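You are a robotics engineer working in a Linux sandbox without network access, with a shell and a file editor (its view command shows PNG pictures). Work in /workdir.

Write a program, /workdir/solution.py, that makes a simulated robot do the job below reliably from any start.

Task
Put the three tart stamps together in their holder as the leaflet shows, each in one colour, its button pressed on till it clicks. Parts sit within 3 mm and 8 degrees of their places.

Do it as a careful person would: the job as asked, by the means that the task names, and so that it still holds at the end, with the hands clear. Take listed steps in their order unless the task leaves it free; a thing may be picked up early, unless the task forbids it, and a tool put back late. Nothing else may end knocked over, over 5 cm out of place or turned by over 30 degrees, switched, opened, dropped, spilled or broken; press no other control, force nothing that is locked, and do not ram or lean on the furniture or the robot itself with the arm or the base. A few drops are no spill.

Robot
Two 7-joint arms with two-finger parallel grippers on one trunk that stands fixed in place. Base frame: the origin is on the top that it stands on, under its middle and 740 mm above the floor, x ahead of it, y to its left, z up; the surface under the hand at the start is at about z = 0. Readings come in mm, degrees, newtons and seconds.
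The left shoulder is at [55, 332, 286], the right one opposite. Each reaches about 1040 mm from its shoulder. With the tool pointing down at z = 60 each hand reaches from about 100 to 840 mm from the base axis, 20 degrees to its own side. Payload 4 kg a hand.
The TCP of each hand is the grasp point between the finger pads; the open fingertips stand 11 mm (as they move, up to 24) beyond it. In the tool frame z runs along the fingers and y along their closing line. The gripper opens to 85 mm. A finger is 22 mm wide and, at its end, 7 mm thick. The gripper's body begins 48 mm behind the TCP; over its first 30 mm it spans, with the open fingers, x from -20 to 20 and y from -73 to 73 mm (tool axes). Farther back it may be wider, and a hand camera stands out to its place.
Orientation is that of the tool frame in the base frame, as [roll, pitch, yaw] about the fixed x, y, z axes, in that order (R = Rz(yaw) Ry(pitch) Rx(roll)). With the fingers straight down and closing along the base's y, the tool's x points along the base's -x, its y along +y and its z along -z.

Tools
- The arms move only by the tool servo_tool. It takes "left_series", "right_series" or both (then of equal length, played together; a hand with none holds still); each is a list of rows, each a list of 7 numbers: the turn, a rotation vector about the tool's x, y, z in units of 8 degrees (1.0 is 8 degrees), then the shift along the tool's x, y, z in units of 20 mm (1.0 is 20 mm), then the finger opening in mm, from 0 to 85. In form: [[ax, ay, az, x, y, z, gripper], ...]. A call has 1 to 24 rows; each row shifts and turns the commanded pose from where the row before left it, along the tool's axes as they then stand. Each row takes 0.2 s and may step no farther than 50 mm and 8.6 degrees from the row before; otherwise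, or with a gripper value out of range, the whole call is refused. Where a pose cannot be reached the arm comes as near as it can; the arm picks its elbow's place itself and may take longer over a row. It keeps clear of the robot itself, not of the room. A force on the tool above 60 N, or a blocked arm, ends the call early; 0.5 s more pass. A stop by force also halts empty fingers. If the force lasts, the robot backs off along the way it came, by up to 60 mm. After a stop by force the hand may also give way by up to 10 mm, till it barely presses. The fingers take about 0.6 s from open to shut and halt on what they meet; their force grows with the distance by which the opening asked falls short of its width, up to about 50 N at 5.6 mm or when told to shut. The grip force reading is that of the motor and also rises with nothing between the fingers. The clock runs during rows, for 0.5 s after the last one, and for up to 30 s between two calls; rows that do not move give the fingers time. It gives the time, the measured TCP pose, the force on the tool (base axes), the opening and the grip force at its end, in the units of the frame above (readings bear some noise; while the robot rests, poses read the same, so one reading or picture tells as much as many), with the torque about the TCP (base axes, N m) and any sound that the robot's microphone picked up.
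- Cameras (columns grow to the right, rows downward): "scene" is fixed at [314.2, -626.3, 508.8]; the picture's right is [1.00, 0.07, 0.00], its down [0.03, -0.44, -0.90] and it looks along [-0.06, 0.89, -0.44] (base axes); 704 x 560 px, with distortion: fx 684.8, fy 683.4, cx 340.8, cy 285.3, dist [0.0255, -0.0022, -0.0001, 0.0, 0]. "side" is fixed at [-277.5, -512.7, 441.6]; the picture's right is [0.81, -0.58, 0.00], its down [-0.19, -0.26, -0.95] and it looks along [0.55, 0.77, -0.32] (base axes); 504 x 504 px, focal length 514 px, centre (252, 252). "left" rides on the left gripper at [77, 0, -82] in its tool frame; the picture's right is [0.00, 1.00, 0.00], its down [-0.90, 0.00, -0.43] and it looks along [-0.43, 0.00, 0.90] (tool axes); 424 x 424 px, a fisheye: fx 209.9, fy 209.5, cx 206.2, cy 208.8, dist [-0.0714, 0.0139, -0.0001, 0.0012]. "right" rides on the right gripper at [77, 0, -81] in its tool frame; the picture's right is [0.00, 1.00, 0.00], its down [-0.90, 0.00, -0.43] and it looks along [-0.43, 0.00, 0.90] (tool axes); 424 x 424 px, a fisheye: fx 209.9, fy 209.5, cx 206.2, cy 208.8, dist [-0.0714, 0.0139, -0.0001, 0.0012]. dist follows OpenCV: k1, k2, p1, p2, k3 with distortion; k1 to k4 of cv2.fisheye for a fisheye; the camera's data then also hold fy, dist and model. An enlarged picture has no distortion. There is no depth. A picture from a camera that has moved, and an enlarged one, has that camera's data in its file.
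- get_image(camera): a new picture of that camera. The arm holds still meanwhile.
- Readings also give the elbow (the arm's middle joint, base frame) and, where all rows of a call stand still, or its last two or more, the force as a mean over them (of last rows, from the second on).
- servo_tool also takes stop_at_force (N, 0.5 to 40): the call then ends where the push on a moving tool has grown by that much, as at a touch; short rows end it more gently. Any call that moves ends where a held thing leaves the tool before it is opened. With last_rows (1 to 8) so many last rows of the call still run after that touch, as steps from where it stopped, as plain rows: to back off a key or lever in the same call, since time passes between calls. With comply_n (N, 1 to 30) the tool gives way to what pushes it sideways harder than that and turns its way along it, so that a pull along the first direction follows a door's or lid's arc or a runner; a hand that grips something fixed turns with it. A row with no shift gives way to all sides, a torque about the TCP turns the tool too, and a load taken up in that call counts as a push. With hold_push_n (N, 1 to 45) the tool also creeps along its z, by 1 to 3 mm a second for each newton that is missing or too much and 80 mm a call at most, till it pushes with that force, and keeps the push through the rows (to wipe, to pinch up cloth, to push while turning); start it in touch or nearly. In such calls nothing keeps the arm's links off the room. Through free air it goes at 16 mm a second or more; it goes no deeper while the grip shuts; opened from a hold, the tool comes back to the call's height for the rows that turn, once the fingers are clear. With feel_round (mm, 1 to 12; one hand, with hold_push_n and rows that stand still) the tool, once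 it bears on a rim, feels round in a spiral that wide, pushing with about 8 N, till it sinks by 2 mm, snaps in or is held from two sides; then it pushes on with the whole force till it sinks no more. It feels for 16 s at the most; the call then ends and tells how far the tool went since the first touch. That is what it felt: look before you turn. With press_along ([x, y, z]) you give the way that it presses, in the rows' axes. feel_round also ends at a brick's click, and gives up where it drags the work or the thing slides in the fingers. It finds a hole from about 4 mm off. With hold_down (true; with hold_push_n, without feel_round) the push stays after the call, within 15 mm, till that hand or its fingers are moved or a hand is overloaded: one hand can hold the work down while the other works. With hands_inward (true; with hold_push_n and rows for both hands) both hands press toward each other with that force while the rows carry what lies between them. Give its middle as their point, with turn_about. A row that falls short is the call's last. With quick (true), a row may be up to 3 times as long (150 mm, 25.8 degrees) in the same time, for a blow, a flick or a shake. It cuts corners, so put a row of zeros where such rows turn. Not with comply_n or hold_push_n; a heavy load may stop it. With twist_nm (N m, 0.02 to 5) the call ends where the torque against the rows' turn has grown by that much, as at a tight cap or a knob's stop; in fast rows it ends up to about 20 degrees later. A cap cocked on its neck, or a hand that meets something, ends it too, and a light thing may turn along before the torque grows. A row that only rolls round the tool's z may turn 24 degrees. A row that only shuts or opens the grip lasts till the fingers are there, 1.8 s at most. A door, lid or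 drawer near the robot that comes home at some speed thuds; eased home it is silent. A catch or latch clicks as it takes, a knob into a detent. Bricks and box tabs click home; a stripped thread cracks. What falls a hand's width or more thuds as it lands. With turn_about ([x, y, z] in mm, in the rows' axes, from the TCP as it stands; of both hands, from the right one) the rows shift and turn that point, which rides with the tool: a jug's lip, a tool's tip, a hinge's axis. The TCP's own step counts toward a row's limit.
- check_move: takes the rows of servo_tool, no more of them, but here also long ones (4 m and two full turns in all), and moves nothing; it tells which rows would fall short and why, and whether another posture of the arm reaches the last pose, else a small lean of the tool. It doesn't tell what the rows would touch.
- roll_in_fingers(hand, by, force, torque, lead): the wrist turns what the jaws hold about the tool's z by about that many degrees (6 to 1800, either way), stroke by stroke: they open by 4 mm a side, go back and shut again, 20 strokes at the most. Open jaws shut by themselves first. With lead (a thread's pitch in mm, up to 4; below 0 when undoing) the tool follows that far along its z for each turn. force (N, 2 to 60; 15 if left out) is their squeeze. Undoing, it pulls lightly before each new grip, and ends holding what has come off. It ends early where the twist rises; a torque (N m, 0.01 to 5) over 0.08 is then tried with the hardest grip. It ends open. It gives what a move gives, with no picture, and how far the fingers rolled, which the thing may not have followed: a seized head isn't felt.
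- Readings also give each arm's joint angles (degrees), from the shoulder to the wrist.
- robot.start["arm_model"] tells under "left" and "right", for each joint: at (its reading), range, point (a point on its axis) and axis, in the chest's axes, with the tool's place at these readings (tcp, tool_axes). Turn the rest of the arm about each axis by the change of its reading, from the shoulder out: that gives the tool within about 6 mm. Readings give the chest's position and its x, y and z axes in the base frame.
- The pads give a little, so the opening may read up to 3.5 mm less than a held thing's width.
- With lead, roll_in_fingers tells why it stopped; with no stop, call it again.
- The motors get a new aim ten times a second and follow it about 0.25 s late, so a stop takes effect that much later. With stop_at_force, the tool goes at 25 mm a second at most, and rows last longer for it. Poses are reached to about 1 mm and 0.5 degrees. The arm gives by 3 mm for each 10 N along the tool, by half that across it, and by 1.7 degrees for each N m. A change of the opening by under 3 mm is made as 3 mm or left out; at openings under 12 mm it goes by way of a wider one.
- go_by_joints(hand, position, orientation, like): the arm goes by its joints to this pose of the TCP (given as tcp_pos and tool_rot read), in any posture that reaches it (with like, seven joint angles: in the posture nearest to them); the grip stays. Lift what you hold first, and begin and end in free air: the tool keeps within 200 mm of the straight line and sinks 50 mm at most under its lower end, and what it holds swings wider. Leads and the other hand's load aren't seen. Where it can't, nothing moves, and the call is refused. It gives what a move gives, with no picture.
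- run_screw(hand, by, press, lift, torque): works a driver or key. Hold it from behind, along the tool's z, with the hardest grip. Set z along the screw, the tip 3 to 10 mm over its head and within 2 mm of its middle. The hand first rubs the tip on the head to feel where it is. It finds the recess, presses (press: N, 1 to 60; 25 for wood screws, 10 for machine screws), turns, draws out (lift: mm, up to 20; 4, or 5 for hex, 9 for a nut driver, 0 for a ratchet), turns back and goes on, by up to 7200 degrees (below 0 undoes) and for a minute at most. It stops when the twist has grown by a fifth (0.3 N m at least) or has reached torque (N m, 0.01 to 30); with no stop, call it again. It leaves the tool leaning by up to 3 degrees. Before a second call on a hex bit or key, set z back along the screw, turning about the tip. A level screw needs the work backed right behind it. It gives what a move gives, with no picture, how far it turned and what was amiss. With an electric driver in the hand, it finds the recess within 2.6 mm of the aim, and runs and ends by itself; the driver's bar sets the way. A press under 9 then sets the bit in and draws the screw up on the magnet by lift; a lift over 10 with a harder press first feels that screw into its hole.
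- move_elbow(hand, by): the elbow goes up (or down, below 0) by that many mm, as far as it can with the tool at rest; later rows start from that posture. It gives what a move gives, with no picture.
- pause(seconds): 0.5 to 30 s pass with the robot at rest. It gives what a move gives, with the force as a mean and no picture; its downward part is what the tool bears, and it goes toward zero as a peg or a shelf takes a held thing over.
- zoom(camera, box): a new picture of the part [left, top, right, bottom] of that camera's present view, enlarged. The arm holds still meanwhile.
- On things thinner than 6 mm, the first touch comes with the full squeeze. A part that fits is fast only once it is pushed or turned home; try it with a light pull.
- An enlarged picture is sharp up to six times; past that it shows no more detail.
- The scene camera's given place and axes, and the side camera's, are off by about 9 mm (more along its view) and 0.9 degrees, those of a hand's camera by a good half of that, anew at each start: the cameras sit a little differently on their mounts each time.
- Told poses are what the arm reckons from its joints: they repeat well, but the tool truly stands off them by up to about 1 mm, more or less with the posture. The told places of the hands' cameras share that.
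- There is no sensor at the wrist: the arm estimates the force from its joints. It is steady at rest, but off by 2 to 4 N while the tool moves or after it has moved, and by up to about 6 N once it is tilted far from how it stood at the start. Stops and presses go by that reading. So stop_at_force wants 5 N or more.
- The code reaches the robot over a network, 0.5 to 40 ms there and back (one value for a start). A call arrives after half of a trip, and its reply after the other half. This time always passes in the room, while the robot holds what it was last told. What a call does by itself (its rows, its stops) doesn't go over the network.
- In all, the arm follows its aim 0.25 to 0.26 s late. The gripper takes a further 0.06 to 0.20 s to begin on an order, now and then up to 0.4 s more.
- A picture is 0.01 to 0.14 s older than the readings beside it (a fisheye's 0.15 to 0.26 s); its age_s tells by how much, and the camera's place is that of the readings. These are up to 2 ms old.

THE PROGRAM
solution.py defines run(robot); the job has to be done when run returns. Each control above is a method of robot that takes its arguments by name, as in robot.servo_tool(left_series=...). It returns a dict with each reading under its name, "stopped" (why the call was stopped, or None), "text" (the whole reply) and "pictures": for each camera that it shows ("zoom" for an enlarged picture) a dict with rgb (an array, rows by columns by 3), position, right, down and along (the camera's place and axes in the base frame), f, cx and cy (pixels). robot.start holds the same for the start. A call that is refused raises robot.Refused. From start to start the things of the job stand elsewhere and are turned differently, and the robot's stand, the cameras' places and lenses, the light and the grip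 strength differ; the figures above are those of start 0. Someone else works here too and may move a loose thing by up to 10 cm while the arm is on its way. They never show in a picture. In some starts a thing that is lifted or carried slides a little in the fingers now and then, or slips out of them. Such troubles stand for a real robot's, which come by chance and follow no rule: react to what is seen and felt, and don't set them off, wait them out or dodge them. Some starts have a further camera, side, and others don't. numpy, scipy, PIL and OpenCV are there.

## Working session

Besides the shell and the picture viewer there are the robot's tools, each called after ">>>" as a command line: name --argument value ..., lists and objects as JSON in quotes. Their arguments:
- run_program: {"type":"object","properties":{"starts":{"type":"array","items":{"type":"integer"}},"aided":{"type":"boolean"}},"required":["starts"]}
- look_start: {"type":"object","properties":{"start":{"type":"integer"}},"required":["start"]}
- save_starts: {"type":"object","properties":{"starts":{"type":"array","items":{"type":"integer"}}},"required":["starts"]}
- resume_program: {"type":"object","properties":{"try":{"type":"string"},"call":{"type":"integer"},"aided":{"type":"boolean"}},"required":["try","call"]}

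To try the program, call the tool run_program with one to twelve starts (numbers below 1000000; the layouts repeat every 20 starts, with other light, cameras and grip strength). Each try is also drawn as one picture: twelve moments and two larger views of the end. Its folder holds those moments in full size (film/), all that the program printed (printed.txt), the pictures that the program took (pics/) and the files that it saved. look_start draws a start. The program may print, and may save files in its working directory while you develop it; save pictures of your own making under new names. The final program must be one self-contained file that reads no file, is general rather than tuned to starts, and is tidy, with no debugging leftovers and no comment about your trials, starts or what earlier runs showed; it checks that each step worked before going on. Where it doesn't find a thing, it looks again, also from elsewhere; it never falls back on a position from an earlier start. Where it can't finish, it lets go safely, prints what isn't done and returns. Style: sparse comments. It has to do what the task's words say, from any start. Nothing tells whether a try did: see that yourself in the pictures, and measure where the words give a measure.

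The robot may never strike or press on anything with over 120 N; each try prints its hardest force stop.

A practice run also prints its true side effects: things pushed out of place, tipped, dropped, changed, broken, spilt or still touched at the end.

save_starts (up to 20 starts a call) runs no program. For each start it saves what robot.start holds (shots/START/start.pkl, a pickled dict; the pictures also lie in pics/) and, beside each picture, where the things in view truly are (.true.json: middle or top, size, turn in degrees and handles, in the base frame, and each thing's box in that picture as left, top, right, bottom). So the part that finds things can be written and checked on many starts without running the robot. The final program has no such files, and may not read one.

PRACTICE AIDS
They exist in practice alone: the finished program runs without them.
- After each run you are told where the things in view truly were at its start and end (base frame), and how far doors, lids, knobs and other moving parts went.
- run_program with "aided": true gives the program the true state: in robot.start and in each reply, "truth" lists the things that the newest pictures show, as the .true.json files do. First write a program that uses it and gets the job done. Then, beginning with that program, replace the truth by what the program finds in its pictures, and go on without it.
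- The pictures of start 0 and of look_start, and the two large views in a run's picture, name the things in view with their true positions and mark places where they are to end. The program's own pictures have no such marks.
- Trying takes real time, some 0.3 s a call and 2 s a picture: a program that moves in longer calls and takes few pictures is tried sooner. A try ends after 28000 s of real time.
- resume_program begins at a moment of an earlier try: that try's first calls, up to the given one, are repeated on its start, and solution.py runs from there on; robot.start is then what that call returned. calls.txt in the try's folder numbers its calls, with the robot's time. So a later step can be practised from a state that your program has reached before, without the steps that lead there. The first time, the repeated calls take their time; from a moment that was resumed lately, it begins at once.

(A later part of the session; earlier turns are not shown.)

```bash
cd /workdir && ls && ls dev tmp runs && cat dev/base1.py && cat solution.py | tail -n 130
```

```text
dev
pics
runs
shots
solution.py
start0
tmp
dev:
base0.py
base1.py
meas.py
mont.py

runs:
002_start0
003_start0
004_start0
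005_start0
006_start0
007_start0
008_start0

tmp:
a.png
b.png
c.png
cal0.npy
cal1.npy
d.png
f_gsh.png
f_obu.png
f_ypl.png
lay.png
lay.py
m1.py
m2.py
m3.py
sc0.png
sc12.png
sc18.png
sc6.png
import numpy as np, cv2, pickle
from scipy.spatial.transform import Rotation
np.set_printoptions(precision=2,suppress=True,linewidth=170)
def rot(axis,deg): return Rotation.from_euler(axis,deg,degrees=True).as_matrix()
def frame(pos=(0,0,0),R=None):
    T=np.eye(4); T[:3,3]=pos
    if R is not None: T[:3,:3]=R
    return T
def apply(T,P): return np.asarray(P,float)@T[:3,:3].T+T[:3,3]
def tool(pos,heading,lean=0): return frame(pos,rot('z',heading)@rot('y',-lean)@np.diag([1.,-1,-1]))
def shifted(T,d): return frame(d)@T
class Arm:
    def __init__(s,robot,side,cut=-120):
        s.robot,s.side,s.cut=robot,side,cut; s.reply=robot.start; s.aim=s.pose; s.opening=85.
        pic=robot.start['pictures'][side]; s.lens=pic
        s.mount=np.linalg.inv(s.pose)@frame(pic['position'],Rotation.from_matrix(np.c_[pic['right'],pic['down'],pic['along']]).as_matrix())
    @property
    def pose(s): return frame(s.reply[s.side+'_tcp_pos'],rot('xyz',s.reply[s.side+'_tool_rot']))
    def heading(s,T): return (np.degrees(np.arctan2(T[0,1],-T[1,1]))-s.cut)%360+s.cut
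    def between(s,A,B,step,turn=8):
        a,b=s.heading(A),s.heading(B)
        Ra=rot('z',-a)@A[:3,:3]; rest=Rotation.from_matrix(Ra.T@rot('z',-b)@B[:3,:3]).as_rotvec()
        n=int(np.ceil(max(np.linalg.norm(B[:3,3]-A[:3,3])/step,(abs(b-a)+np.degrees(np.linalg.norm(rest)))/turn,1)))
        return [frame(A[:3,3]+t*(B[:3,3]-A[:3,3]),rot('z',a+t*(b-a))@Ra@Rotation.from_rotvec(t*rest).as_matrix()) for t in np.arange(1,n+1)/n]
    def rows(s,poses):
        out=[];A=s.aim
        for B in poses:
            D=np.linalg.inv(A)@B; out.append([*(Rotation.from_matrix(D[:3,:3]).as_rotvec(degrees=True)/8).tolist(),*(D[:3,3]/20).tolist(),float(s.opening)]); A=B
        return out
    def move(s,*goals,step=30,rest=3,**kw):
        poses=[];A=s.aim
        for B in goals: poses+=s.between(A,B,step); A=B
        poses+=[A]*rest
        for i in range(0,len(poses),24):
            s.reply=s.robot.servo_tool(**{s.side+'_series':s.rows(poses[i:i+24])},**kw); s.aim=poses[i:i+24][-1]
            extra=[l for l in s.reply['text'].split('\n') if not l.startswith(('left_','right_','chest','time','right joints','left joints'))]
            if extra: print('   !!',extra)
            if s.reply['stopped'] or 'out of reach' in s.reply['text']:
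                s.aim=s.pose; break
        r=s.reply; print('t',r['time'],'goal',A[:3,3],'err',s.pose[:3,3]-A[:3,3],'F',r[s.side+'_contact_force'],'w',r[s.side+'_width'],r[s.side+'_gripper_force'],'j7',r[s.side+'_joint angles'][6])
        return not r['stopped']
    def grip(s,w):
        s.opening=w; s.move(rest=3)
    def zoom(s,P,name=None):
        d=apply(np.linalg.inv(s.pose@s.mount),P); r=np.hypot(d[:,0],d[:,1])+1e-9; t=np.arctan2(r,d[:,2]); k=s.lens['dist']
        t=t*np.polyval([*k[::-1],1],t*t); uv=d[:,:2]*(t/r)[:,None]*[s.lens['f'],s.lens['fy']]+[s.lens['cx'],s.lens['cy']]
        lo,hi=np.clip(uv.min(0),0,423),np.clip(uv.max(0),1,424)
        return s.box([*lo,*hi],name)
    def box(s,box,name):
        pic=s.robot.zoom(camera=s.side,box=[int(b) for b in box])['pictures']['zoom']
        pic['tool']=s.pose; pic['width']=s.reply[s.side+'_width']; pic['mount']=s.mount
        if name: pickle.dump(pic,open(name+'.pkl','wb')); cv2.imwrite(name+'.png',pic['rgb'][...,::-1])
        return pic
def cube(c,r,z0=None,z1=None):
    z0=c[2]-r if z0 is None else z0; z1=c[2]+r if z1 is None else z1
    return np.array([[c[0]+r*np.cos(a),c[1]+r*np.sin(a),z] for a in np.arange(8)*np.pi/4 for z in(z0,z1)])
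def park(robot):
    L=Arm(robot,'left',-90 if robot.start['left_joint angles'][6]<0 else -270)
    R=Arm(robot,'right')
    R.move(shifted(R.aim,[0,0,max(0,330-R.aim[2,3])]),tool([330,-120,340],100),rest=0)
    L.move(shifted(L.aim,[0,0,max(0,380-L.aim[2,3])]),tool([400,300,420],L.heading(L.aim)/2),tool([430,310,520],0,15),tool([500,310,680],0,45),rest=0)
    print(L.reply['left_elbow'],L.reply['left_joint angles'])
    return R
def tip(w): return np.interp(w,[0,14,27,43,60,85],[24.3,24.3,23.7,22.2,19.2,11.2])
import numpy as np, cv2, pickle
from scipy.spatial.transform import Rotation
np.set_printoptions(precision=2,suppress=True,linewidth=170)
def rot(axis,deg): return Rotation.from_euler(axis,deg,degrees=True).as_matrix()
def frame(pos=(0,0,0),R=None):
    T=np.eye(4); T[:3,3]=pos
    if R is not None: T[:3,:3]=R
    return T
def apply(T,P): return np.asarray(P,float)@T[:3,:3].T+T[:3,3]
def tool(pos,heading,lean=0): return frame(pos,rot('z',heading)@rot('y',-lean)@np.diag([1.,-1,-1]))
def shifted(T,d): return frame(d)@T
class Arm:
    def __init__(s,robot,side,cut=-120):
        s.robot,s.side,s.cut=robot,side,cut; s.reply=robot.start; s.aim=s.pose; s.opening=85.
        pic=robot.start['pictures'][side]; s.lens=pic
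        s.mount=np.linalg.inv(s.pose)@frame(pic['position'],Rotation.from_matrix(np.c_[pic['right'],pic['down'],pic['along']]).as_matrix())
    @property
    def pose(s): return frame(s.reply[s.side+'_tcp_pos'],rot('xyz',s.reply[s.side+'_tool_rot']))
    def heading(s,T): return (np.degrees(np.arctan2(T[0,1],-T[1,1]))-s.cut)%360+s.cut
    def between(s,A,B,step,turn=8):
        a,b=s.heading(A),s.heading(B)
        Ra=rot('z',-a)@A[:3,:3]; rest=Rotation.from_matrix(Ra.T@rot('z',-b)@B[:3,:3]).as_rotvec()
        n=int(np.ceil(max(np.linalg.norm(B[:3,3]-A[:3,3])/step,(abs(b-a)+np.degrees(np.linalg.norm(rest)))/turn,1)))
        return [frame(A[:3,3]+t*(B[:3,3]-A[:3,3]),rot('z',a+t*(b-a))@Ra@Rotation.from_rotvec(t*rest).as_matrix()) for t in np.arange(1,n+1)/n]
    def rows(s,poses):
        out=[];A=s.aim
        for B in poses:
            D=np.linalg.inv(A)@B; out.append([*(Rotation.from_matrix(D[:3,:3]).as_rotvec(degrees=True)/8).tolist(),*(D[:3,3]/20).tolist(),float(s.opening)]); A=B
        return out
    def move(s,*goals,step=30,rest=3,**kw):
        poses=[];A=s.aim
        for B in goals: poses+=s.between(A,B,step); A=B
        poses+=[A]*rest
        for i in range(0,len(poses),24):
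            s.reply=s.robot.servo_tool(**{s.side+'_series':s.rows(poses[i:i+24])},**kw); s.aim=poses[i:i+24][-1]
            extra=[l for l in s.reply['text'].split('\n') if not l.startswith(('left_','right_','chest','time','right joints','left joints'))]
            if extra: print('   !!',extra)
            if s.reply['stopped'] or 'out of reach' in s.reply['text']:
                s.aim=s.pose; break
        r=s.reply; print('t',r['time'],'goal',A[:3,3],'err',s.pose[:3,3]-A[:3,3],'F',r[s.side+'_contact_force'],'w',r[s.side+'_width'],r[s.side+'_gripper_force'],'j7',r[s.side+'_joint angles'][6])
        return not r['stopped']
    def grip(s,w):
        s.opening=w; s.move(rest=3)
    def zoom(s,P,name=None):
        d=apply(np.linalg.inv(s.pose@s.mount),P); r=np.hypot(d[:,0],d[:,1])+1e-9; t=np.arctan2(r,d[:,2]); k=s.lens['dist']
        t=t*np.polyval([*k[::-1],1],t*t); uv=d[:,:2]*(t/r)[:,None]*[s.lens['f'],s.lens['fy']]+[s.lens['cx'],s.lens['cy']]
        lo,hi=np.clip(uv.min(0),0,423),np.clip(uv.max(0),1,424)
        return s.box([*lo,*hi],name)
    def box(s,box,name):
        pic=s.robot.zoom(camera=s.side,box=[int(b) for b in box])['pictures']['zoom']
        pic['tool']=s.pose; pic['width']=s.reply[s.side+'_width']; pic['mount']=s.mount
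        if name: pickle.dump(pic,open(name+'.pkl','wb')); cv2.imwrite(name+'.png',pic['rgb'][...,::-1])
        return pic
def cube(c,r,z0=None,z1=None):
    z0=c[2]-r if z0 is None else z0; z1=c[2]+r if z1 is None else z1
    return np.array([[c[0]+r*np.cos(a),c[1]+r*np.sin(a),z] for a in np.arange(8)*np.pi/4 for z in(z0,z1)])
def park(robot):
    L=Arm(robot,'left',-90 if robot.start['left_joint angles'][6]<0 else -270)
    R=Arm(robot,'right')
    R.move(shifted(R.aim,[0,0,max(0,330-R.aim[2,3])]),tool([330,-120,340],100),rest=0)
    L.move(shifted(L.aim,[0,0,max(0,380-L.aim[2,3])]),tool([400,300,420],L.heading(L.aim)/2),tool([430,310,520],0,15),tool([500,310,680],0,45),rest=0)
    print(L.reply['left_elbow'],L.reply['left_joint angles'])
    return R
def tip(w): return np.interp(w,[0,14,27,43,60,85],[24.3,24.3,23.7,22.2,19.2,11.2])
def run(robot):
    A=park(robot)
    H=np.array([250,140,0.])
    seat={'orange':H+[0,-72,0],'green':H,'yellow':H+[0,72,0]}
    def carry(name,p,hd,lean,w,zt,goal,hd2,zseat,hover,rad):
        # zt: fingertip height over the part's foot
        G=tool([p[0],p[1],zt],hd,lean)@frame([0,0,-tip(w)])
        A.opening=w+14
        up=lambda T,z:shifted(T,[0,0,z-T[2,3]])
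        A.move(up(A.aim,170),up(G@frame([0,0,-60]),170),G@frame([0,0,-70]))
        A.zoom(cube([*p,0],rad+8,0,25 if 'pl' not in name else 70),name+'_pre')
        A.move(G@frame([0,0,-25]),rest=0); A.move(G,step=6)
        inh=np.linalg.inv(A.pose)@frame([*p,0])
        A.grip(0)
        A.move(shifted(G,[0,0,10]),step=5)
        A.zoom(cube([*p,0],rad+8,10,35 if 'pl' not in name else 80),name+'_lift')
        P=frame(goal+[0,0,zseat],rot('z',hd2-hd))@frame([-p[0],-p[1],0])@G
        A.move(up(A.aim,170),up(P,170),shifted(P,[0,0,hover+25]))
        A.zoom(cube(goal,30,12,zseat+hover+55),name+'_hover')
        A.move(shifted(P,[0,0,hover]),step=10)
        A.zoom(cube(goal,30,zseat,zseat+hover+30),name+'_hover2')
        if 'bu' in name:
            for k in range(14):
                A.move(shifted(A.aim,[0,0,-2]),step=1,rest=2); print('      z rel',A.pose[2,3]-P[2,3])
                if A.reply['right_contact_force'][2]>45 or 'click' in A.reply['text']: break
            A.move(shifted(A.aim,[0,0,-2]),step=1,rest=2); print('      z rel',A.pose[2,3]-P[2,3])
            A.move(shifted(A.pose,[0,0,0]))
        else:
            if hover>20: A.move(shifted(P,[0,0,12]),step=4,rest=0,stop_at_force=8)
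            A.move(shifted(P,[0,0,-5]),step=1,rest=0,stop_at_force=8); print('      z rel',A.pose[2,3]-P[2,3])
            A.move(rest=3)
        A.grip(w+12)
        A.move(A.aim@frame([0,0,-75]),step=15)
        A.zoom(cube(goal,32,12,95),name+'_done')
    carry('ypl',[226,303],90,20,8,32,seat['yellow'],60,12,10,20)
    carry('gpl',[319,389],70,35,8,32,seat['green'],70+13,12,10,26)
    carry('opl',[326,109],60,0,8,32,seat['orange'],60+34,12,10,22)
    carry('ysh',[151,51],90,0,43,8,seat['yellow'],90,16,70,22)
    carry('gsh',[330,-63],88,0,43,8,seat['green'],90,16,70,31)
    carry('osh',[402,-106],83,0,43,8,seat['orange'],90,16,70,25)
    carry('sp0',[113,132],60,0,14,3,seat['yellow'],90,50,36,8)
    carry('sp1',[419,256],60,20,14,3,seat['green'],30,50,36,8)
    carry('ybu',[159,260],100,20,27,5,seat['yellow'],90,72,13,14)
    carry('gbu',[338,196],90,0,27,5,seat['green'],90,72,13,14)
    A.zoom(cube(H,110,0,95),'end')
```

```bash
cd /workdir && cat dev/meas.py && cat dev/base0.py && cat dev/mont.py && ls runs/008_start0 | head -150
```

```text
import numpy as np, cv2, pickle, sys
from scipy.spatial.transform import Rotation as Rot
from scipy.optimize import least_squares
from scipy.ndimage import map_coordinates, gaussian_filter1d
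np.set_printoptions(precision=2,suppress=True,linewidth=170)
def ring(n,a,z,c=(0,0)):
    if n==0: t=np.arange(48)*np.pi/24; r=a
    else: t=(np.arange(n)+.5)*2*np.pi/n; r=a/np.cos(np.pi/n)
    return np.c_[c[0]+r*np.cos(t),c[1]+r*np.sin(t),np.full(len(t),z)]
def cam(p,e):
    A=np.c_[p['right'],p['down'],p['along']]; A=Rot.from_matrix(A).as_matrix()
    return p['position']+A@e[:3], A@Rot.from_rotvec(np.radians(e[3:6])).as_matrix()
def pr(p,e,P):
    c,A=cam(p,e); d=(P-c)@A
    return d[:,:2]/d[:,2:]*p['f']+[p['cx'],p['cy']]
def place(P,x,y,yaw,z=0): return Rot.from_euler('z',yaw,degrees=True).apply(P)+[x,y,z]
def hull_samples(uv,step=4):
    idx=cv2.convexHull(uv.astype(np.float32),returnPoints=False).ravel()
    a,b=idx,np.roll(idx,-1); L=np.linalg.norm(uv[b]-uv[a],axis=1); cum=np.r_[0,np.cumsum(L)]
    s=np.arange(1,cum[-1],step); k=np.searchsorted(cum,s)-1; t=(s-cum[k])/L[k]
    d=(uv[b]-uv[a])[k]/L[k,None]; n=np.c_[d[:,1],-d[:,0]]
    return a[k],b[k],t,n,uv[idx]
def find(img,uv,n,reach):
    s=np.arange(-reach-2,reach+2.01,.5); tg=np.c_[-n[:,1],n[:,0]]
    prof=0
    for o in(-1.5,0,1.5):
        q=uv[:,None]+n[:,None]*s[None,:,None]+o*tg[:,None]
        prof=prof+np.stack([map_coordinates(img[...,c],[q[...,1],q[...,0]],order=1,mode='nearest') for c in range(img.shape[2])],-1)/3
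    g=np.linalg.norm(gaussian_filter1d(prof,1.5,axis=1,order=1),axis=2)[:,4:-4]; s=s[4:-4]
    k=np.clip((g*np.exp(-.5*(s/reach/1.2)**2)).argmax(1),1,len(s)-2); i=np.arange(len(k))
    a,b,c=g[i,k-1],g[i,k],g[i,k+1]; d=np.clip(.5*(a-c)/np.minimum(a-2*b+c,-1e-9),-1,1)
    return s[k]+.5*d,b
def fit(model,x0,views,feat,reaches=(14,8,4,2.5,2),prior=None,out=None):
    """model(x,i)->(e,[solids])"""
    x=np.array(x0,float); F=[feat(v['rgb']) for v in views]
    for reach in reaches:
        obs=[]
        for i,v in enumerate(views):
            e,S=model(x,i); H=[hull_samples(pr(v,e,s)) for s in S]
            for j,(a,b,t,n,poly) in enumerate(H):
                P=S[j][a]*(1-t[:,None])+S[j][b]*t[:,None]; uv=pr(v,e,P)
                ok=(uv>4).all(1)&(uv<np.array(v['rgb'].shape[1::-1])-5).all(1)
                for k,h in enumerate(H):
                    if k!=j: ok&=np.array([cv2.pointPolygonTest(h[4].astype(np.float32),tuple(map(float,q)),True)<-2 for q in uv])
                if not ok.any(): continue
                a,b,t,n,uv=a[ok],b[ok],t[ok],n[ok],uv[ok]
                d,w=find(F[i],uv,n,reach); obs.append((i,j,a,b,t,n,uv+n*d[:,None]))
        def res(x):
            M=[model(x,i) for i in range(len(views))]; r=[]
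            for i,j,a,b,t,n,q in obs:
                e,S=M[i]; P=S[j][a]*(1-t[:,None])+S[j][b]*t[:,None]
                r.append(((pr(views[i],e,P)-q)*n).sum(1))
            if prior: r.append(prior(x))
            return np.concatenate(r)
        for _ in range(2):
            r=res(x); J=np.stack([(res(x+d)-r)/1e-3 for d in np.eye(len(x))*1e-3],1); n=len(prior(x)) if prior else 0; dx=np.zeros(len(x))
            for _ in range(8):
                w=1/(1+((r+J@dx)/max(.4,reach/5))**2); w[len(w)-n:]=1
                dx=-np.linalg.solve(J.T@(J*w[:,None])+1e-4*np.eye(len(x)),J.T@(w*r))
            x=x+dx
        print(reach,'med %.2f'%np.median(abs(res(x))),x[:24])
    if out:
        from mont import mont
        ims=[]
        for i,v in enumerate(views):
            im=cv2.resize(v['rgb'][...,::-1],None,fx=2,fy=2); e,S=model(x,i)
            for s in S: cv2.polylines(im,[np.round((hull_samples(pr(v,e,s))[4]*2+.5)*16).astype(np.int32)],True,(255,0,0),1,cv2.LINE_AA,4)
            for o in obs:
                if o[0]==i:
                    for q in o[6]: cv2.circle(im,tuple(np.round(q*2+.5).astype(int).tolist()),1,(0,0,255),-1)
            ims.append(im)
        mont(ims[:6],3,out,.75)
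    return x
def L(n,run='004_start0'): return pickle.load(open(f'runs/{run}/{n}.pkl','rb'))
def blue(rgb): return np.sqrt(rgb[...,2:].astype(np.float32))
def chroma(rgb):
    l=np.log(cv2.GaussianBlur(rgb.astype(np.float32),(0,0),.7)+8); return np.dstack([(l[...,0]-l[...,1])*2,l[...,1]-l[...,2],l.mean(2)*.25])
import numpy as np, cv2, pickle
from scipy.spatial.transform import Rotation as Rot

def pose_of(r,h):
    return np.array(r[h+'_tcp_pos'],float), Rot.from_euler('xyz',r[h+'_tool_rot'],degrees=True).as_matrix()
def down(yaw,pitch=0):
    return Rot.from_euler('z',yaw,degrees=True).as_matrix()@Rot.from_euler('y',pitch,degrees=True).as_matrix()@np.diag([-1.,1,-1])
def rows_to(p0,R0,p1,R1,g,step=40,ang=8):
    rv=Rot.from_matrix(R0.T@R1).as_rotvec()
    n=int(max(1,np.ceil(np.linalg.norm(p1-p0)/step),np.ceil(np.degrees(np.linalg.norm(rv))/ang)))
    rows=[];R=R0
    dR=Rot.from_rotvec(rv/n).as_matrix()
    for i in range(n):
        rows.append([*(np.degrees(rv/n)/8),*(R.T@(p1-p0)/n/20),g]); R=R@dR
    return [[float(v) for v in r] for r in rows]
class X:
    def __init__(s,robot):
        s.r=robot; s.last=robot.start; s.n=0
    def move(s,h,p,R,g=85,**kw):
        p0,R0=pose_of(s.last,h)
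        rows=rows_to(p0,R0,np.array(p,float),R,g)
        for i in range(0,len(rows),24):
            s.last=s.r.servo_tool(**{h+'_series':rows[i:i+24]},**kw)
        print('move',h,p,'->',s.last[h+'_tcp_pos'],s.last[h+'_tool_rot'],s.last['stopped'],list(s.last.get('pictures',{})))
        return s.last
    def save(s,name,pic):
        pickle.dump(pic,open(name+'.pkl','wb')); cv2.imwrite(name+'.png',pic['rgb'][...,::-1])
    def pic(s,c,name):
        r=s.r.get_image(camera=c); s.save(name,r['pictures'][c]); return r['pictures'][c]
    def zoom(s,c,box,name):
        r=s.r.zoom(camera=c,box=[int(b) for b in box]); p=r['pictures']['zoom']; s.save(name,p)
        print(name,box,{k:(v if k!='rgb' else v.shape) for k,v in p.items()})
        return p
def proj(pic,P):
    d=np.array(P,float)-pic['position']; x,y,z=d@pic['right'],d@pic['down'],d@pic['along']
    if pic.get('model')=='fisheye':
        r=np.hypot(x,y); t=np.arctan2(r,z); k=pic['dist']; td=t*(1+k[0]*t**2+k[1]*t**4+k[2]*t**6+k[3]*t**8)
        return np.array([pic['cx']+pic['f']*td*x/r,pic['cy']+pic['fy']*td*y/r])
    return np.array([pic['cx']+pic['f']*x/z,pic['cy']+pic.get('fy',pic['f'])*y/z])
def ray(pic,u,v):
    x,y=(u-pic['cx'])/pic['f'],(v-pic['cy'])/pic.get('fy',pic['f'])
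    if pic.get('model')=='fisheye':
        td=np.hypot(x,y); t=td; k=pic['dist']
        for _ in range(8): t=td/(1+k[0]*t**2+k[1]*t**4+k[2]*t**6+k[3]*t**8)
        d=np.array([np.sin(t)*x/td,np.sin(t)*y/td,np.cos(t)])
    else: d=np.array([x,y,1.])
    return d[0]*pic['right']+d[1]*pic['down']+d[2]*pic['along']
def onplane(pic,u,v,z):
    d=ray(pic,u,v); return pic['position']+d*(z-pic['position'][2])/d[2]
CAM=np.array([77,0,-81.5]); ALONG=np.array([-0.4300,0,0.9028])
def look_pose(P,yaw,pitch,dist,off=0):
    R=down(yaw,pitch)
    a=Rot.from_euler('y',-off,degrees=True).apply(ALONG)
    return np.array(P,float)-R@(CAM+a*dist),R
def zoom_at(x,h,P,rad,name):
    p,R=pose_of(x.last,h)
    c=x.r.start['pictures'][h]; p0,R0=pose_of(x.r.start,h)
    pic=dict(c); pic['position']=p+R@R0.T@(c['position']-p0)
    for k in('right','down','along'): pic[k]=R@R0.T@c[k]
    u,v=proj(pic,P); w=max(210*rad/np.linalg.norm(pic['position']-P),30)
    r=x.r.zoom(camera=h,box=[int(max(0,u-w)),int(max(0,v-w)),int(min(424,u+w)),int(min(424,v+w))]); q=r['pictures']['zoom']
    r=x.last; q['tcp']=pose_of(r,h); q['width']=r[h+'_width']; q['joints']=r[h+'_joint angles']; q['hand']=h; x.save(name,q)
    return q
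import sys,cv2,numpy as np
def mont(ims,cols,out,scale=1):
    ims=[cv2.imread(i) if isinstance(i,str) else i for i in ims]
    h=max(i.shape[0] for i in ims);w=max(i.shape[1] for i in ims)
    ims=[cv2.copyMakeBorder(i,0,h-i.shape[0]+2,0,w-i.shape[1]+2,0) for i in ims]
    while len(ims)%cols: ims.append(ims[0]*0)
    m=np.vstack([np.hstack(ims[i:i+cols]) for i in range(0,len(ims),cols)])
    if scale!=1: m=cv2.resize(m,None,fx=scale,fy=scale,interpolation=cv2.INTER_AREA if scale<1 else cv2.INTER_CUBIC)
    cv2.imwrite(out,m)
if __name__=='__main__':
    mont(sys.argv[4:],int(sys.argv[2]),sys.argv[1],float(sys.argv[3]))
calls.txt
end.pkl
end.png
film
film.png
gbu_done.pkl
gbu_done.png
gbu_hover.pkl
gbu_hover.png
gbu_hover2.pkl
gbu_hover2.png
gbu_lift.pkl
gbu_lift.png
gbu_pre.pkl
gbu_pre.png
gpl_done.pkl
gpl_done.png
gpl_hover.pkl
gpl_hover.png
gpl_hover2.pkl
gpl_hover2.png
gpl_lift.pkl
gpl_lift.png
gpl_pre.pkl
gpl_pre.png
gsh_done.pkl
gsh_done.png
gsh_hover.pkl
gsh_hover.png
gsh_hover2.pkl
gsh_hover2.png
gsh_lift.pkl
gsh_lift.png
gsh_pre.pkl
gsh_pre.png
opl_done.pkl
opl_done.png
opl_hover.pkl
opl_hover.png
opl_hover2.pkl
opl_hover2.png
opl_lift.pkl
opl_lift.png
opl_pre.pkl
opl_pre.png
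osh_done.pkl
osh_done.png
osh_hover.pkl
osh_hover.png
osh_hover2.pkl
osh_hover2.png
osh_lift.pkl
osh_lift.png
osh_pre.pkl
osh_pre.png
pics
printed.txt
solution.py
sp0_done.pkl
sp0_done.png
sp0_hover.pkl
sp0_hover.png
sp0_hover2.pkl
sp0_hover2.png
sp0_lift.pkl
sp0_lift.png
sp0_pre.pkl
sp0_pre.png
sp1_done.pkl
sp1_done.png
sp1_hover.pkl
sp1_hover.png
sp1_hover2.pkl
sp1_hover2.png
sp1_lift.pkl
sp1_lift.png
sp1_pre.pkl
sp1_pre.png
ybu_done.pkl
ybu_done.png
ybu_hover.pkl
ybu_hover.png
ybu_hover2.pkl
ybu_hover2.png
ybu_lift.pkl
ybu_lift.png
ybu_pre.pkl
ybu_pre.png
ypl_done.pkl
ypl_done.png
ypl_hover.pkl
ypl_hover.png
ypl_hover2.pkl
ypl_hover2.png
ypl_lift.pkl
ypl_lift.png
ypl_pre.pkl
ypl_pre.png
ysh_done.pkl
ysh_done.png
ysh_hover.pkl
ysh_hover.png
ysh_hover2.pkl
ysh_hover2.png
ysh_lift.pkl
ysh_lift.png
ysh_pre.pkl
ysh_pre.png
```

```bash
cd /workdir && R=runs/008_start0 && python3 dev/mont.py tmp/a.png 5 0.75 $(for n in ypl gpl gsh sp0 ybu; do for s in pre lift hover hover2 done; do echo $R/${n}_$s.png; done; done)
```

```text
(no output)
```

View /workdir/tmp/a.png

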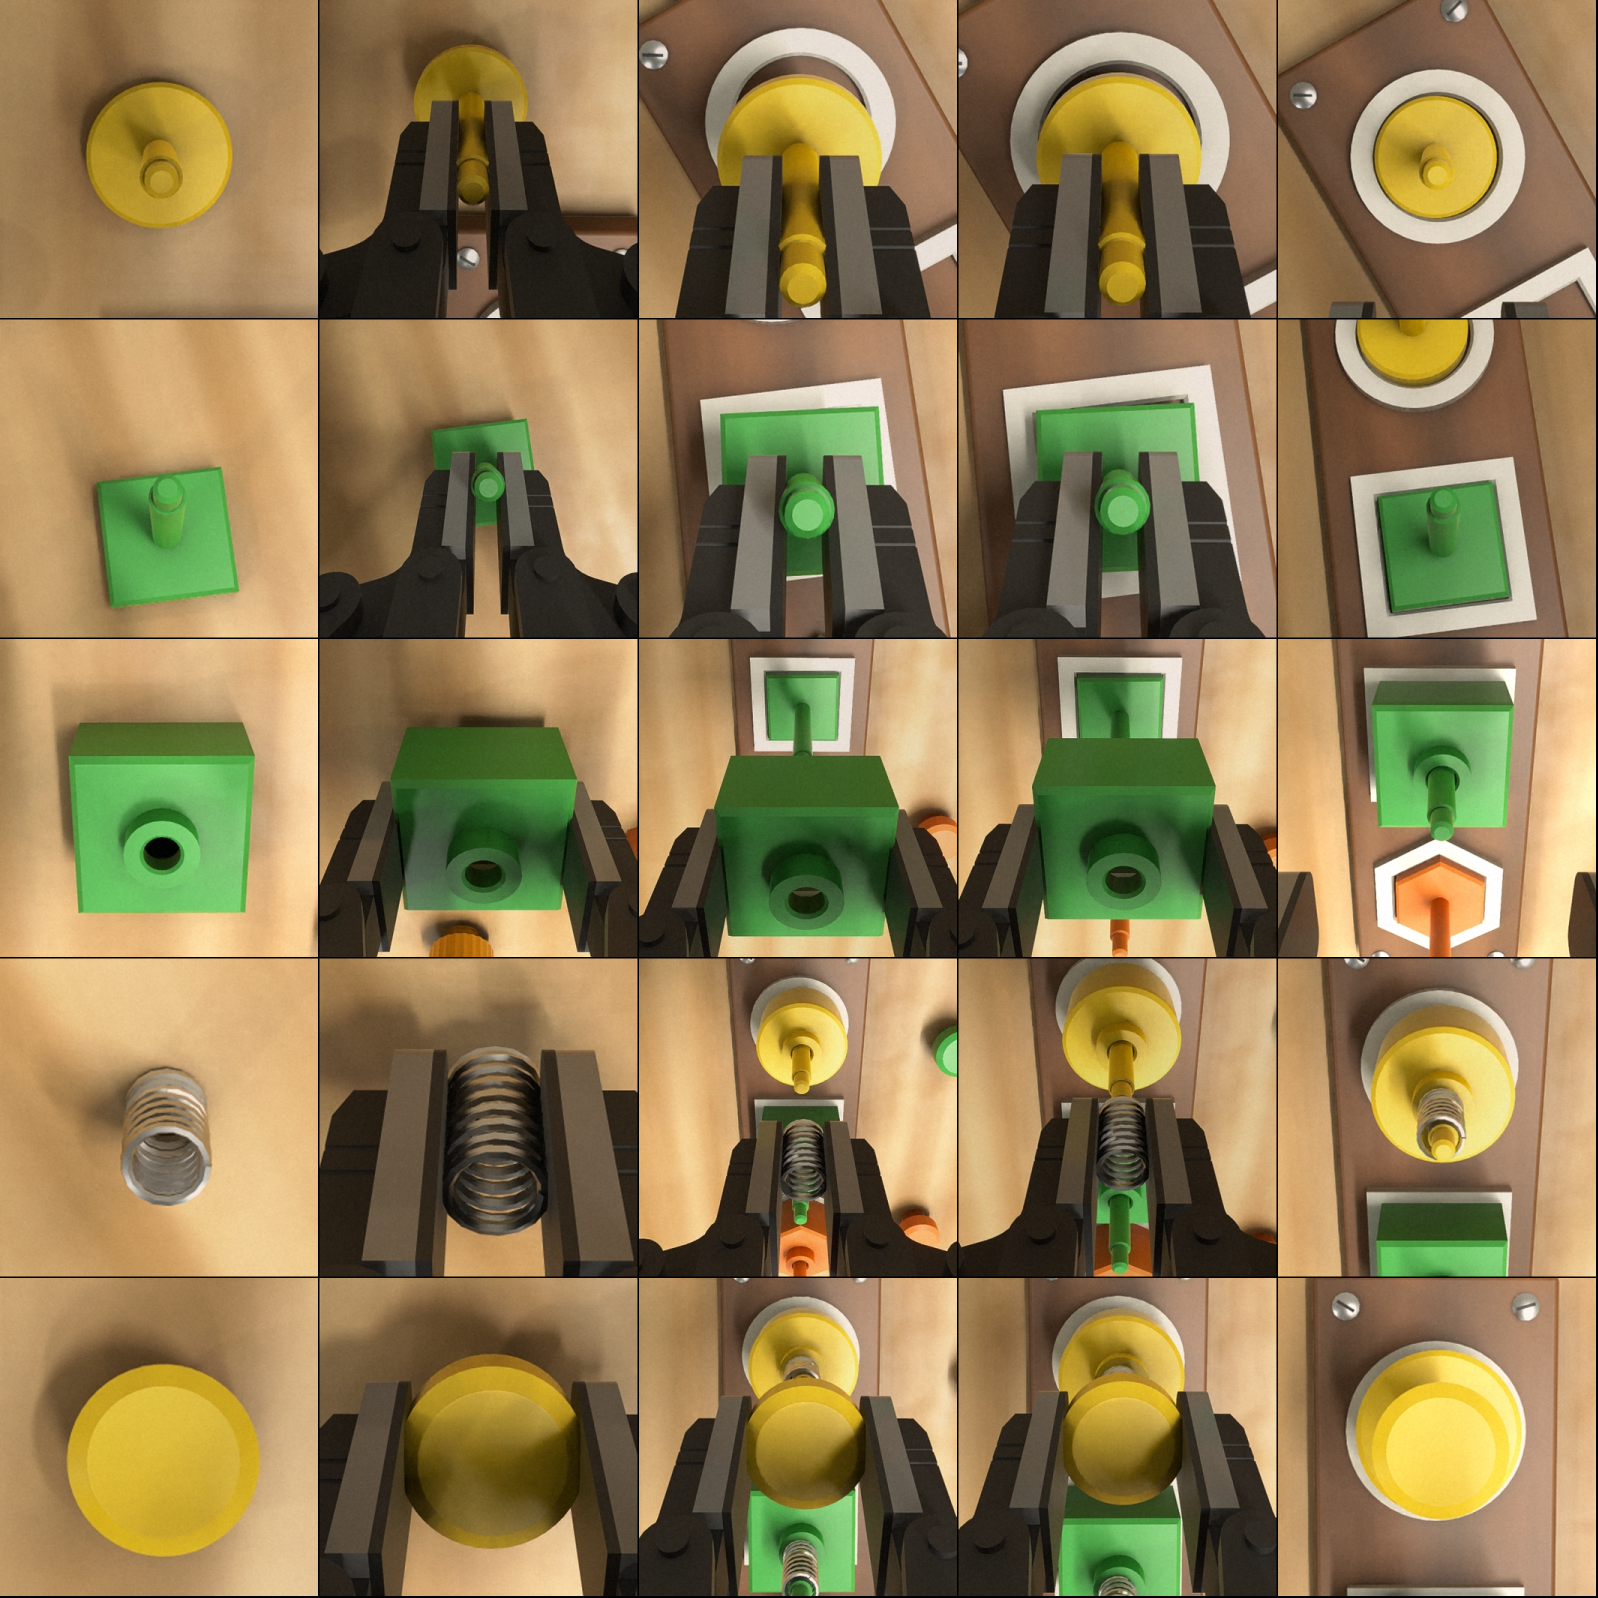

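```bash
cd /workdir && cat > tmp/st.py <<'E'
import pickle,numpy as np
np.set_printoptions(precision=0,suppress=True,linewidth=200)
for s in range(20):
    d=pickle.load(open(f'shots/{s}/start.pkl','rb'))
    a=lambda k:np.array(d[k])
    print(s,'L',a('left_tcp_pos'),a('left_tool_rot'),a('left_joint angles'),a('left_elbow'),'| R',a('right_tcp_pos'),a('right_joint angles'),a('right_elbow'))
print(d.keys())
np.set_printoptions(precision=3)
for side in('left','right'):
    m=d['arm_model'][side]; print(side,m.keys())
    for k,v in m.items(): print(k,v)
print(d['chest position'],d['chest axes'])
E
python3 tmp/st.py
```

```text
0 L [218. 307. 321.] [-180.    0. -180.] [ -72.  -35.  -35.  119.  -19.   90. -138.] [-21. 102. 630.] | R [374.  31. 313.] [ 49.  24.   0.  75.  -0.  81. 131.] [ 175. -207.  671.]
1 L [278. 366. 311.] [ 180.    0. -180.] [ -95.  -27.  -52.  114.  -21.   84. -130.] [ 70. 133. 658.] | R [375.  25. 333.] [ 48.  23.   0.  73.  -0.  84. 132.] [ 171. -213.  674.]
2 L [250. 386. 337.] [-180.    0.  180.] [ -92.  -27.  -42.  113.  -18.   88. -126.] [ 61. 135. 659.] | R [372.  51. 312.] [ 51.  26.   0.  72.  -0.  82. 130.] [ 179. -193.  666.]
3 L [287. 360. 245.] [180.   0. 180.] [-104.  -30.  -63.  124.  -27.   73. -126.] [104. 122. 649.] | R [376.  18. 337.] [ 48.  22.   0.  74.  -0.  85. 132.] [ 170. -217.  676.]
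4 L [435. 451. 317.] [180.   0. 180.] [   8.   13.   33.   92.   -7.   78. -154.] [156. 322. 695.] | R [375.  33. 273.] [ 49.  25.  -0.  81.   0.  74. 131.] [ 181. -200.  667.]
5 L [282. 363. 293.] [ 180.   -0. -180.] [ -87.  -21.  -53.  117.  -17.   77. -140.] [ 43. 173. 676.] | R [373.  49. 256.] [ 50.  27.  -0.  80.   0.  72. 130.] [ 187. -186.  660.]
6 L [368. 450. 338.] [ 180.    0. -180.] [  -3.    2.   19.   98.   -1.   79. -158.] [ 80. 337. 706.] | R [369.  73. 346.] [ 52.  27.  -0.  63.   0.  89. 127.] [ 183. -181.  659.]
7 L [373. 395. 310.] [180.   0. 180.] [-130.  -38.  -71.  102.  -36.   92. -118.] [221. 120. 613.] | R [376.   3. 300.] [ 47.  21.   1.  81.  -0.  77. 134.] [ 168. -223.  678.]
8 L [288. 359. 342.] [180.   0. 180.] [ -92.  -26.  -51.  108.  -20.   88. -136.] [ 58. 144. 663.] | R [371.  62. 308.] [ 52.  27.   1.  71.  -1.  82. 129.] [ 180. -184.  662.]
9 L [299. 454. 318.] [180.  -0. 180.] [ -44.   -5.  -15.  109.   -1.   76. -150.] [ 31. 309. 705.] | R [451.  91. 290.] [ 49.  38.   5.  55.  -3.  87. 135.] [ 235. -137.  616.]
10 L [270. 372. 260.] [-180.    0.  180.] [ -87.  -20.  -54.  123.  -17.   70. -138.] [ 45. 182. 680.] | R [374.  38. 326.] [ 50.  24.   1.  72.  -0.  84. 131.] [ 175. -202.  670.]
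11 L [334. 317. 329.] [-180.    0.  180.] [-101.  -30.  -64.  105.  -27.   89. -139.] [ 93. 115. 646.] | R [375.  30. 268.] [ 48.  25.  -0.  82.   0.  73. 131.] [ 181. -201.  667.]
12 L [304. 346. 280.] [ 180.    0. -180.] [-104.  -32.  -61.  117.  -28.   82. -128.] [106. 106. 639.] | R [374.  28. 246.] [ 48.  26.  -2.  84.   1.  70. 131.] [ 187. -199.  665.]
13 L [254. 278. 307.] [ 180.    0. -180.] [ -87.  -41.  -46.  117.  -28.   94. -133.] [ 37.  51. 600.] | R [373.  45. 250.] [ 49.  27.  -1.  82.   0.  71. 130.] [ 188. -189.  661.]
14 L [292. 357. 273.] [180.   0. 180.] [ -98.  -26.  -60.  119.  -24.   76. -133.] [ 79. 138. 660.] | R [375.  38. 250.] [ 49.  26.   0.  83.   0.  71. 131.] [ 186. -192.  663.]
15 L [269. 372. 293.] [-180.    0.  180.] [ -95.  -27.  -51.  118.  -21.   80. -129.] [ 69. 137. 660.] | R [452.  83. 296.] [ 48.  37.   4.  55.  -3.  87. 135.] [ 234. -143.  620.]
16 L [212. 311. 256.] [ 180.   -0. -180.] [ -59.  -28.  -36.  130.  -17.   74. -149.] [-49. 162. 656.] | R [374.  35. 299.] [ 49.  24.   0.  77.  -0.  79. 131.] [ 177. -203.  669.]
17 L [404. 220. 346.] [-180.    0.  180.] [ -1.   8. -22.  91.   3.  81. 159.] [116. 337. 703.] | R [ 427. -170.  324.] [-10.  18. -46.  88.  13.  80. 144.] [ 181. -359.  688.]
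18 L [246. 285. 289.] [-180.    0. -180.] [ -87.  -41.  -45.  121.  -28.   90. -131.] [ 37.  50. 599.] | R [372.  54. 255.] [ 52.  28.   2.  80.  -1.  73. 130.] [ 185. -180.  659.]
19 L [311. 339. 298.] [180.   0. 180.] [ -98.  -27.  -62.  113.  -24.   81. -138.] [ 78. 134. 658.] | R [375.  35. 295.] [ 49.  24.   0.  78.  -0.  78. 131.] [ 177. -201.  669.]
dict_keys(['stopped', 'text', 'time', 'left_tcp_pos', 'left_tool_rot', 'left_contact_force', 'left_wrist_torque', 'left_width', 'left_gripper_force', 'left_joint angles', 'left_elbow', 'right_tcp_pos', 'right_tool_rot', 'right_contact_force', 'right_wrist_torque', 'right_width', 'right_gripper_force', 'right_joint angles', 'right_elbow', 'chest position', 'chest axes', 'pictures', 'arm_model'])
left dict_keys(['at', 'range', 'point', 'axis', 'slides', 'tcp', 'tool_axes'])
at [-97.76, -27.15, -61.98, 113.03, -24.09, 81.31, -137.46]
range [[-175.0, 175.0], [-126.0, 126.0], [-175.0, 175.0], [2.0, 145.0], [-175.0, 175.0], [-117.0, 117.0], [-175.0, 175.0]]
point [[60.0, 330.0, -128.3], [54.7, 329.3, 0.0], [61.3, 233.3, 187.2], [77.9, 133.6, 371.9], [233.5, 268.2, 337.9], [310.9, 338.8, 321.9], [311.1, 338.7, 154.4]]
axis [[0.0, 0.0, -1.0], [-0.9908, -0.1351, 0.0], [0.0617, -0.4521, 0.8898], [-0.5715, 0.7149, 0.4028], [0.729, 0.6678, -0.1508], [-0.6755, 0.7373, -0.0006], [0.0006, -0.0003, -1.0]]
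slides [False, False, False, False, False, False, False]
tcp [311.2, 338.6, 12.4]
tool_axes [[-1.0, 0.0007, -0.0006], [0.0007, 1.0, -0.0003], [0.0006, -0.0003, -1.0]]
right dict_keys(['at', 'range', 'point', 'axis', 'slides', 'tcp', 'tool_axes'])
at [49.38, 24.43, 0.49, 77.45, -0.22, 78.08, 131.08]
range [[-175.0, 175.0], [-126.0, 126.0], [-175.0, 175.0], [2.0, 145.0], [-175.0, 175.0], [-117.0, 117.0], [-175.0, 175.0]]
point [[60.0, -330.0, -128.3], [64.1, -333.5, 0.0], [125.6, -271.6, 191.6], [177.4, -201.3, 383.1], [306.7, -43.5, 340.1], [374.7, 34.8, 318.3], [374.6, 35.0, 150.9]]
axis [[0.0, 0.0, 1.0], [-0.7591, 0.651, 0.0], [-0.2693, -0.314, -0.9104], [-0.754, 0.6568, -0.0035], [-0.6433, -0.7374, 0.2059], [-0.7535, 0.6574, 0.0002], [-0.0003, -0.0006, 1.0]]
slides [False, False, False, False, False, False, False]
tcp [374.7, 35.1, 8.8]
tool_axes [[-1.0, 0.0004, -0.0003], [0.0004, 1.0, 0.0006], [0.0003, 0.0006, -1.0]]
[-0.1, -0.0, 285.7] [[1.0, -0.0002, 0.0], [0.0002, 1.0, 0.0], [0.0, 0.0, 1.0]]
```

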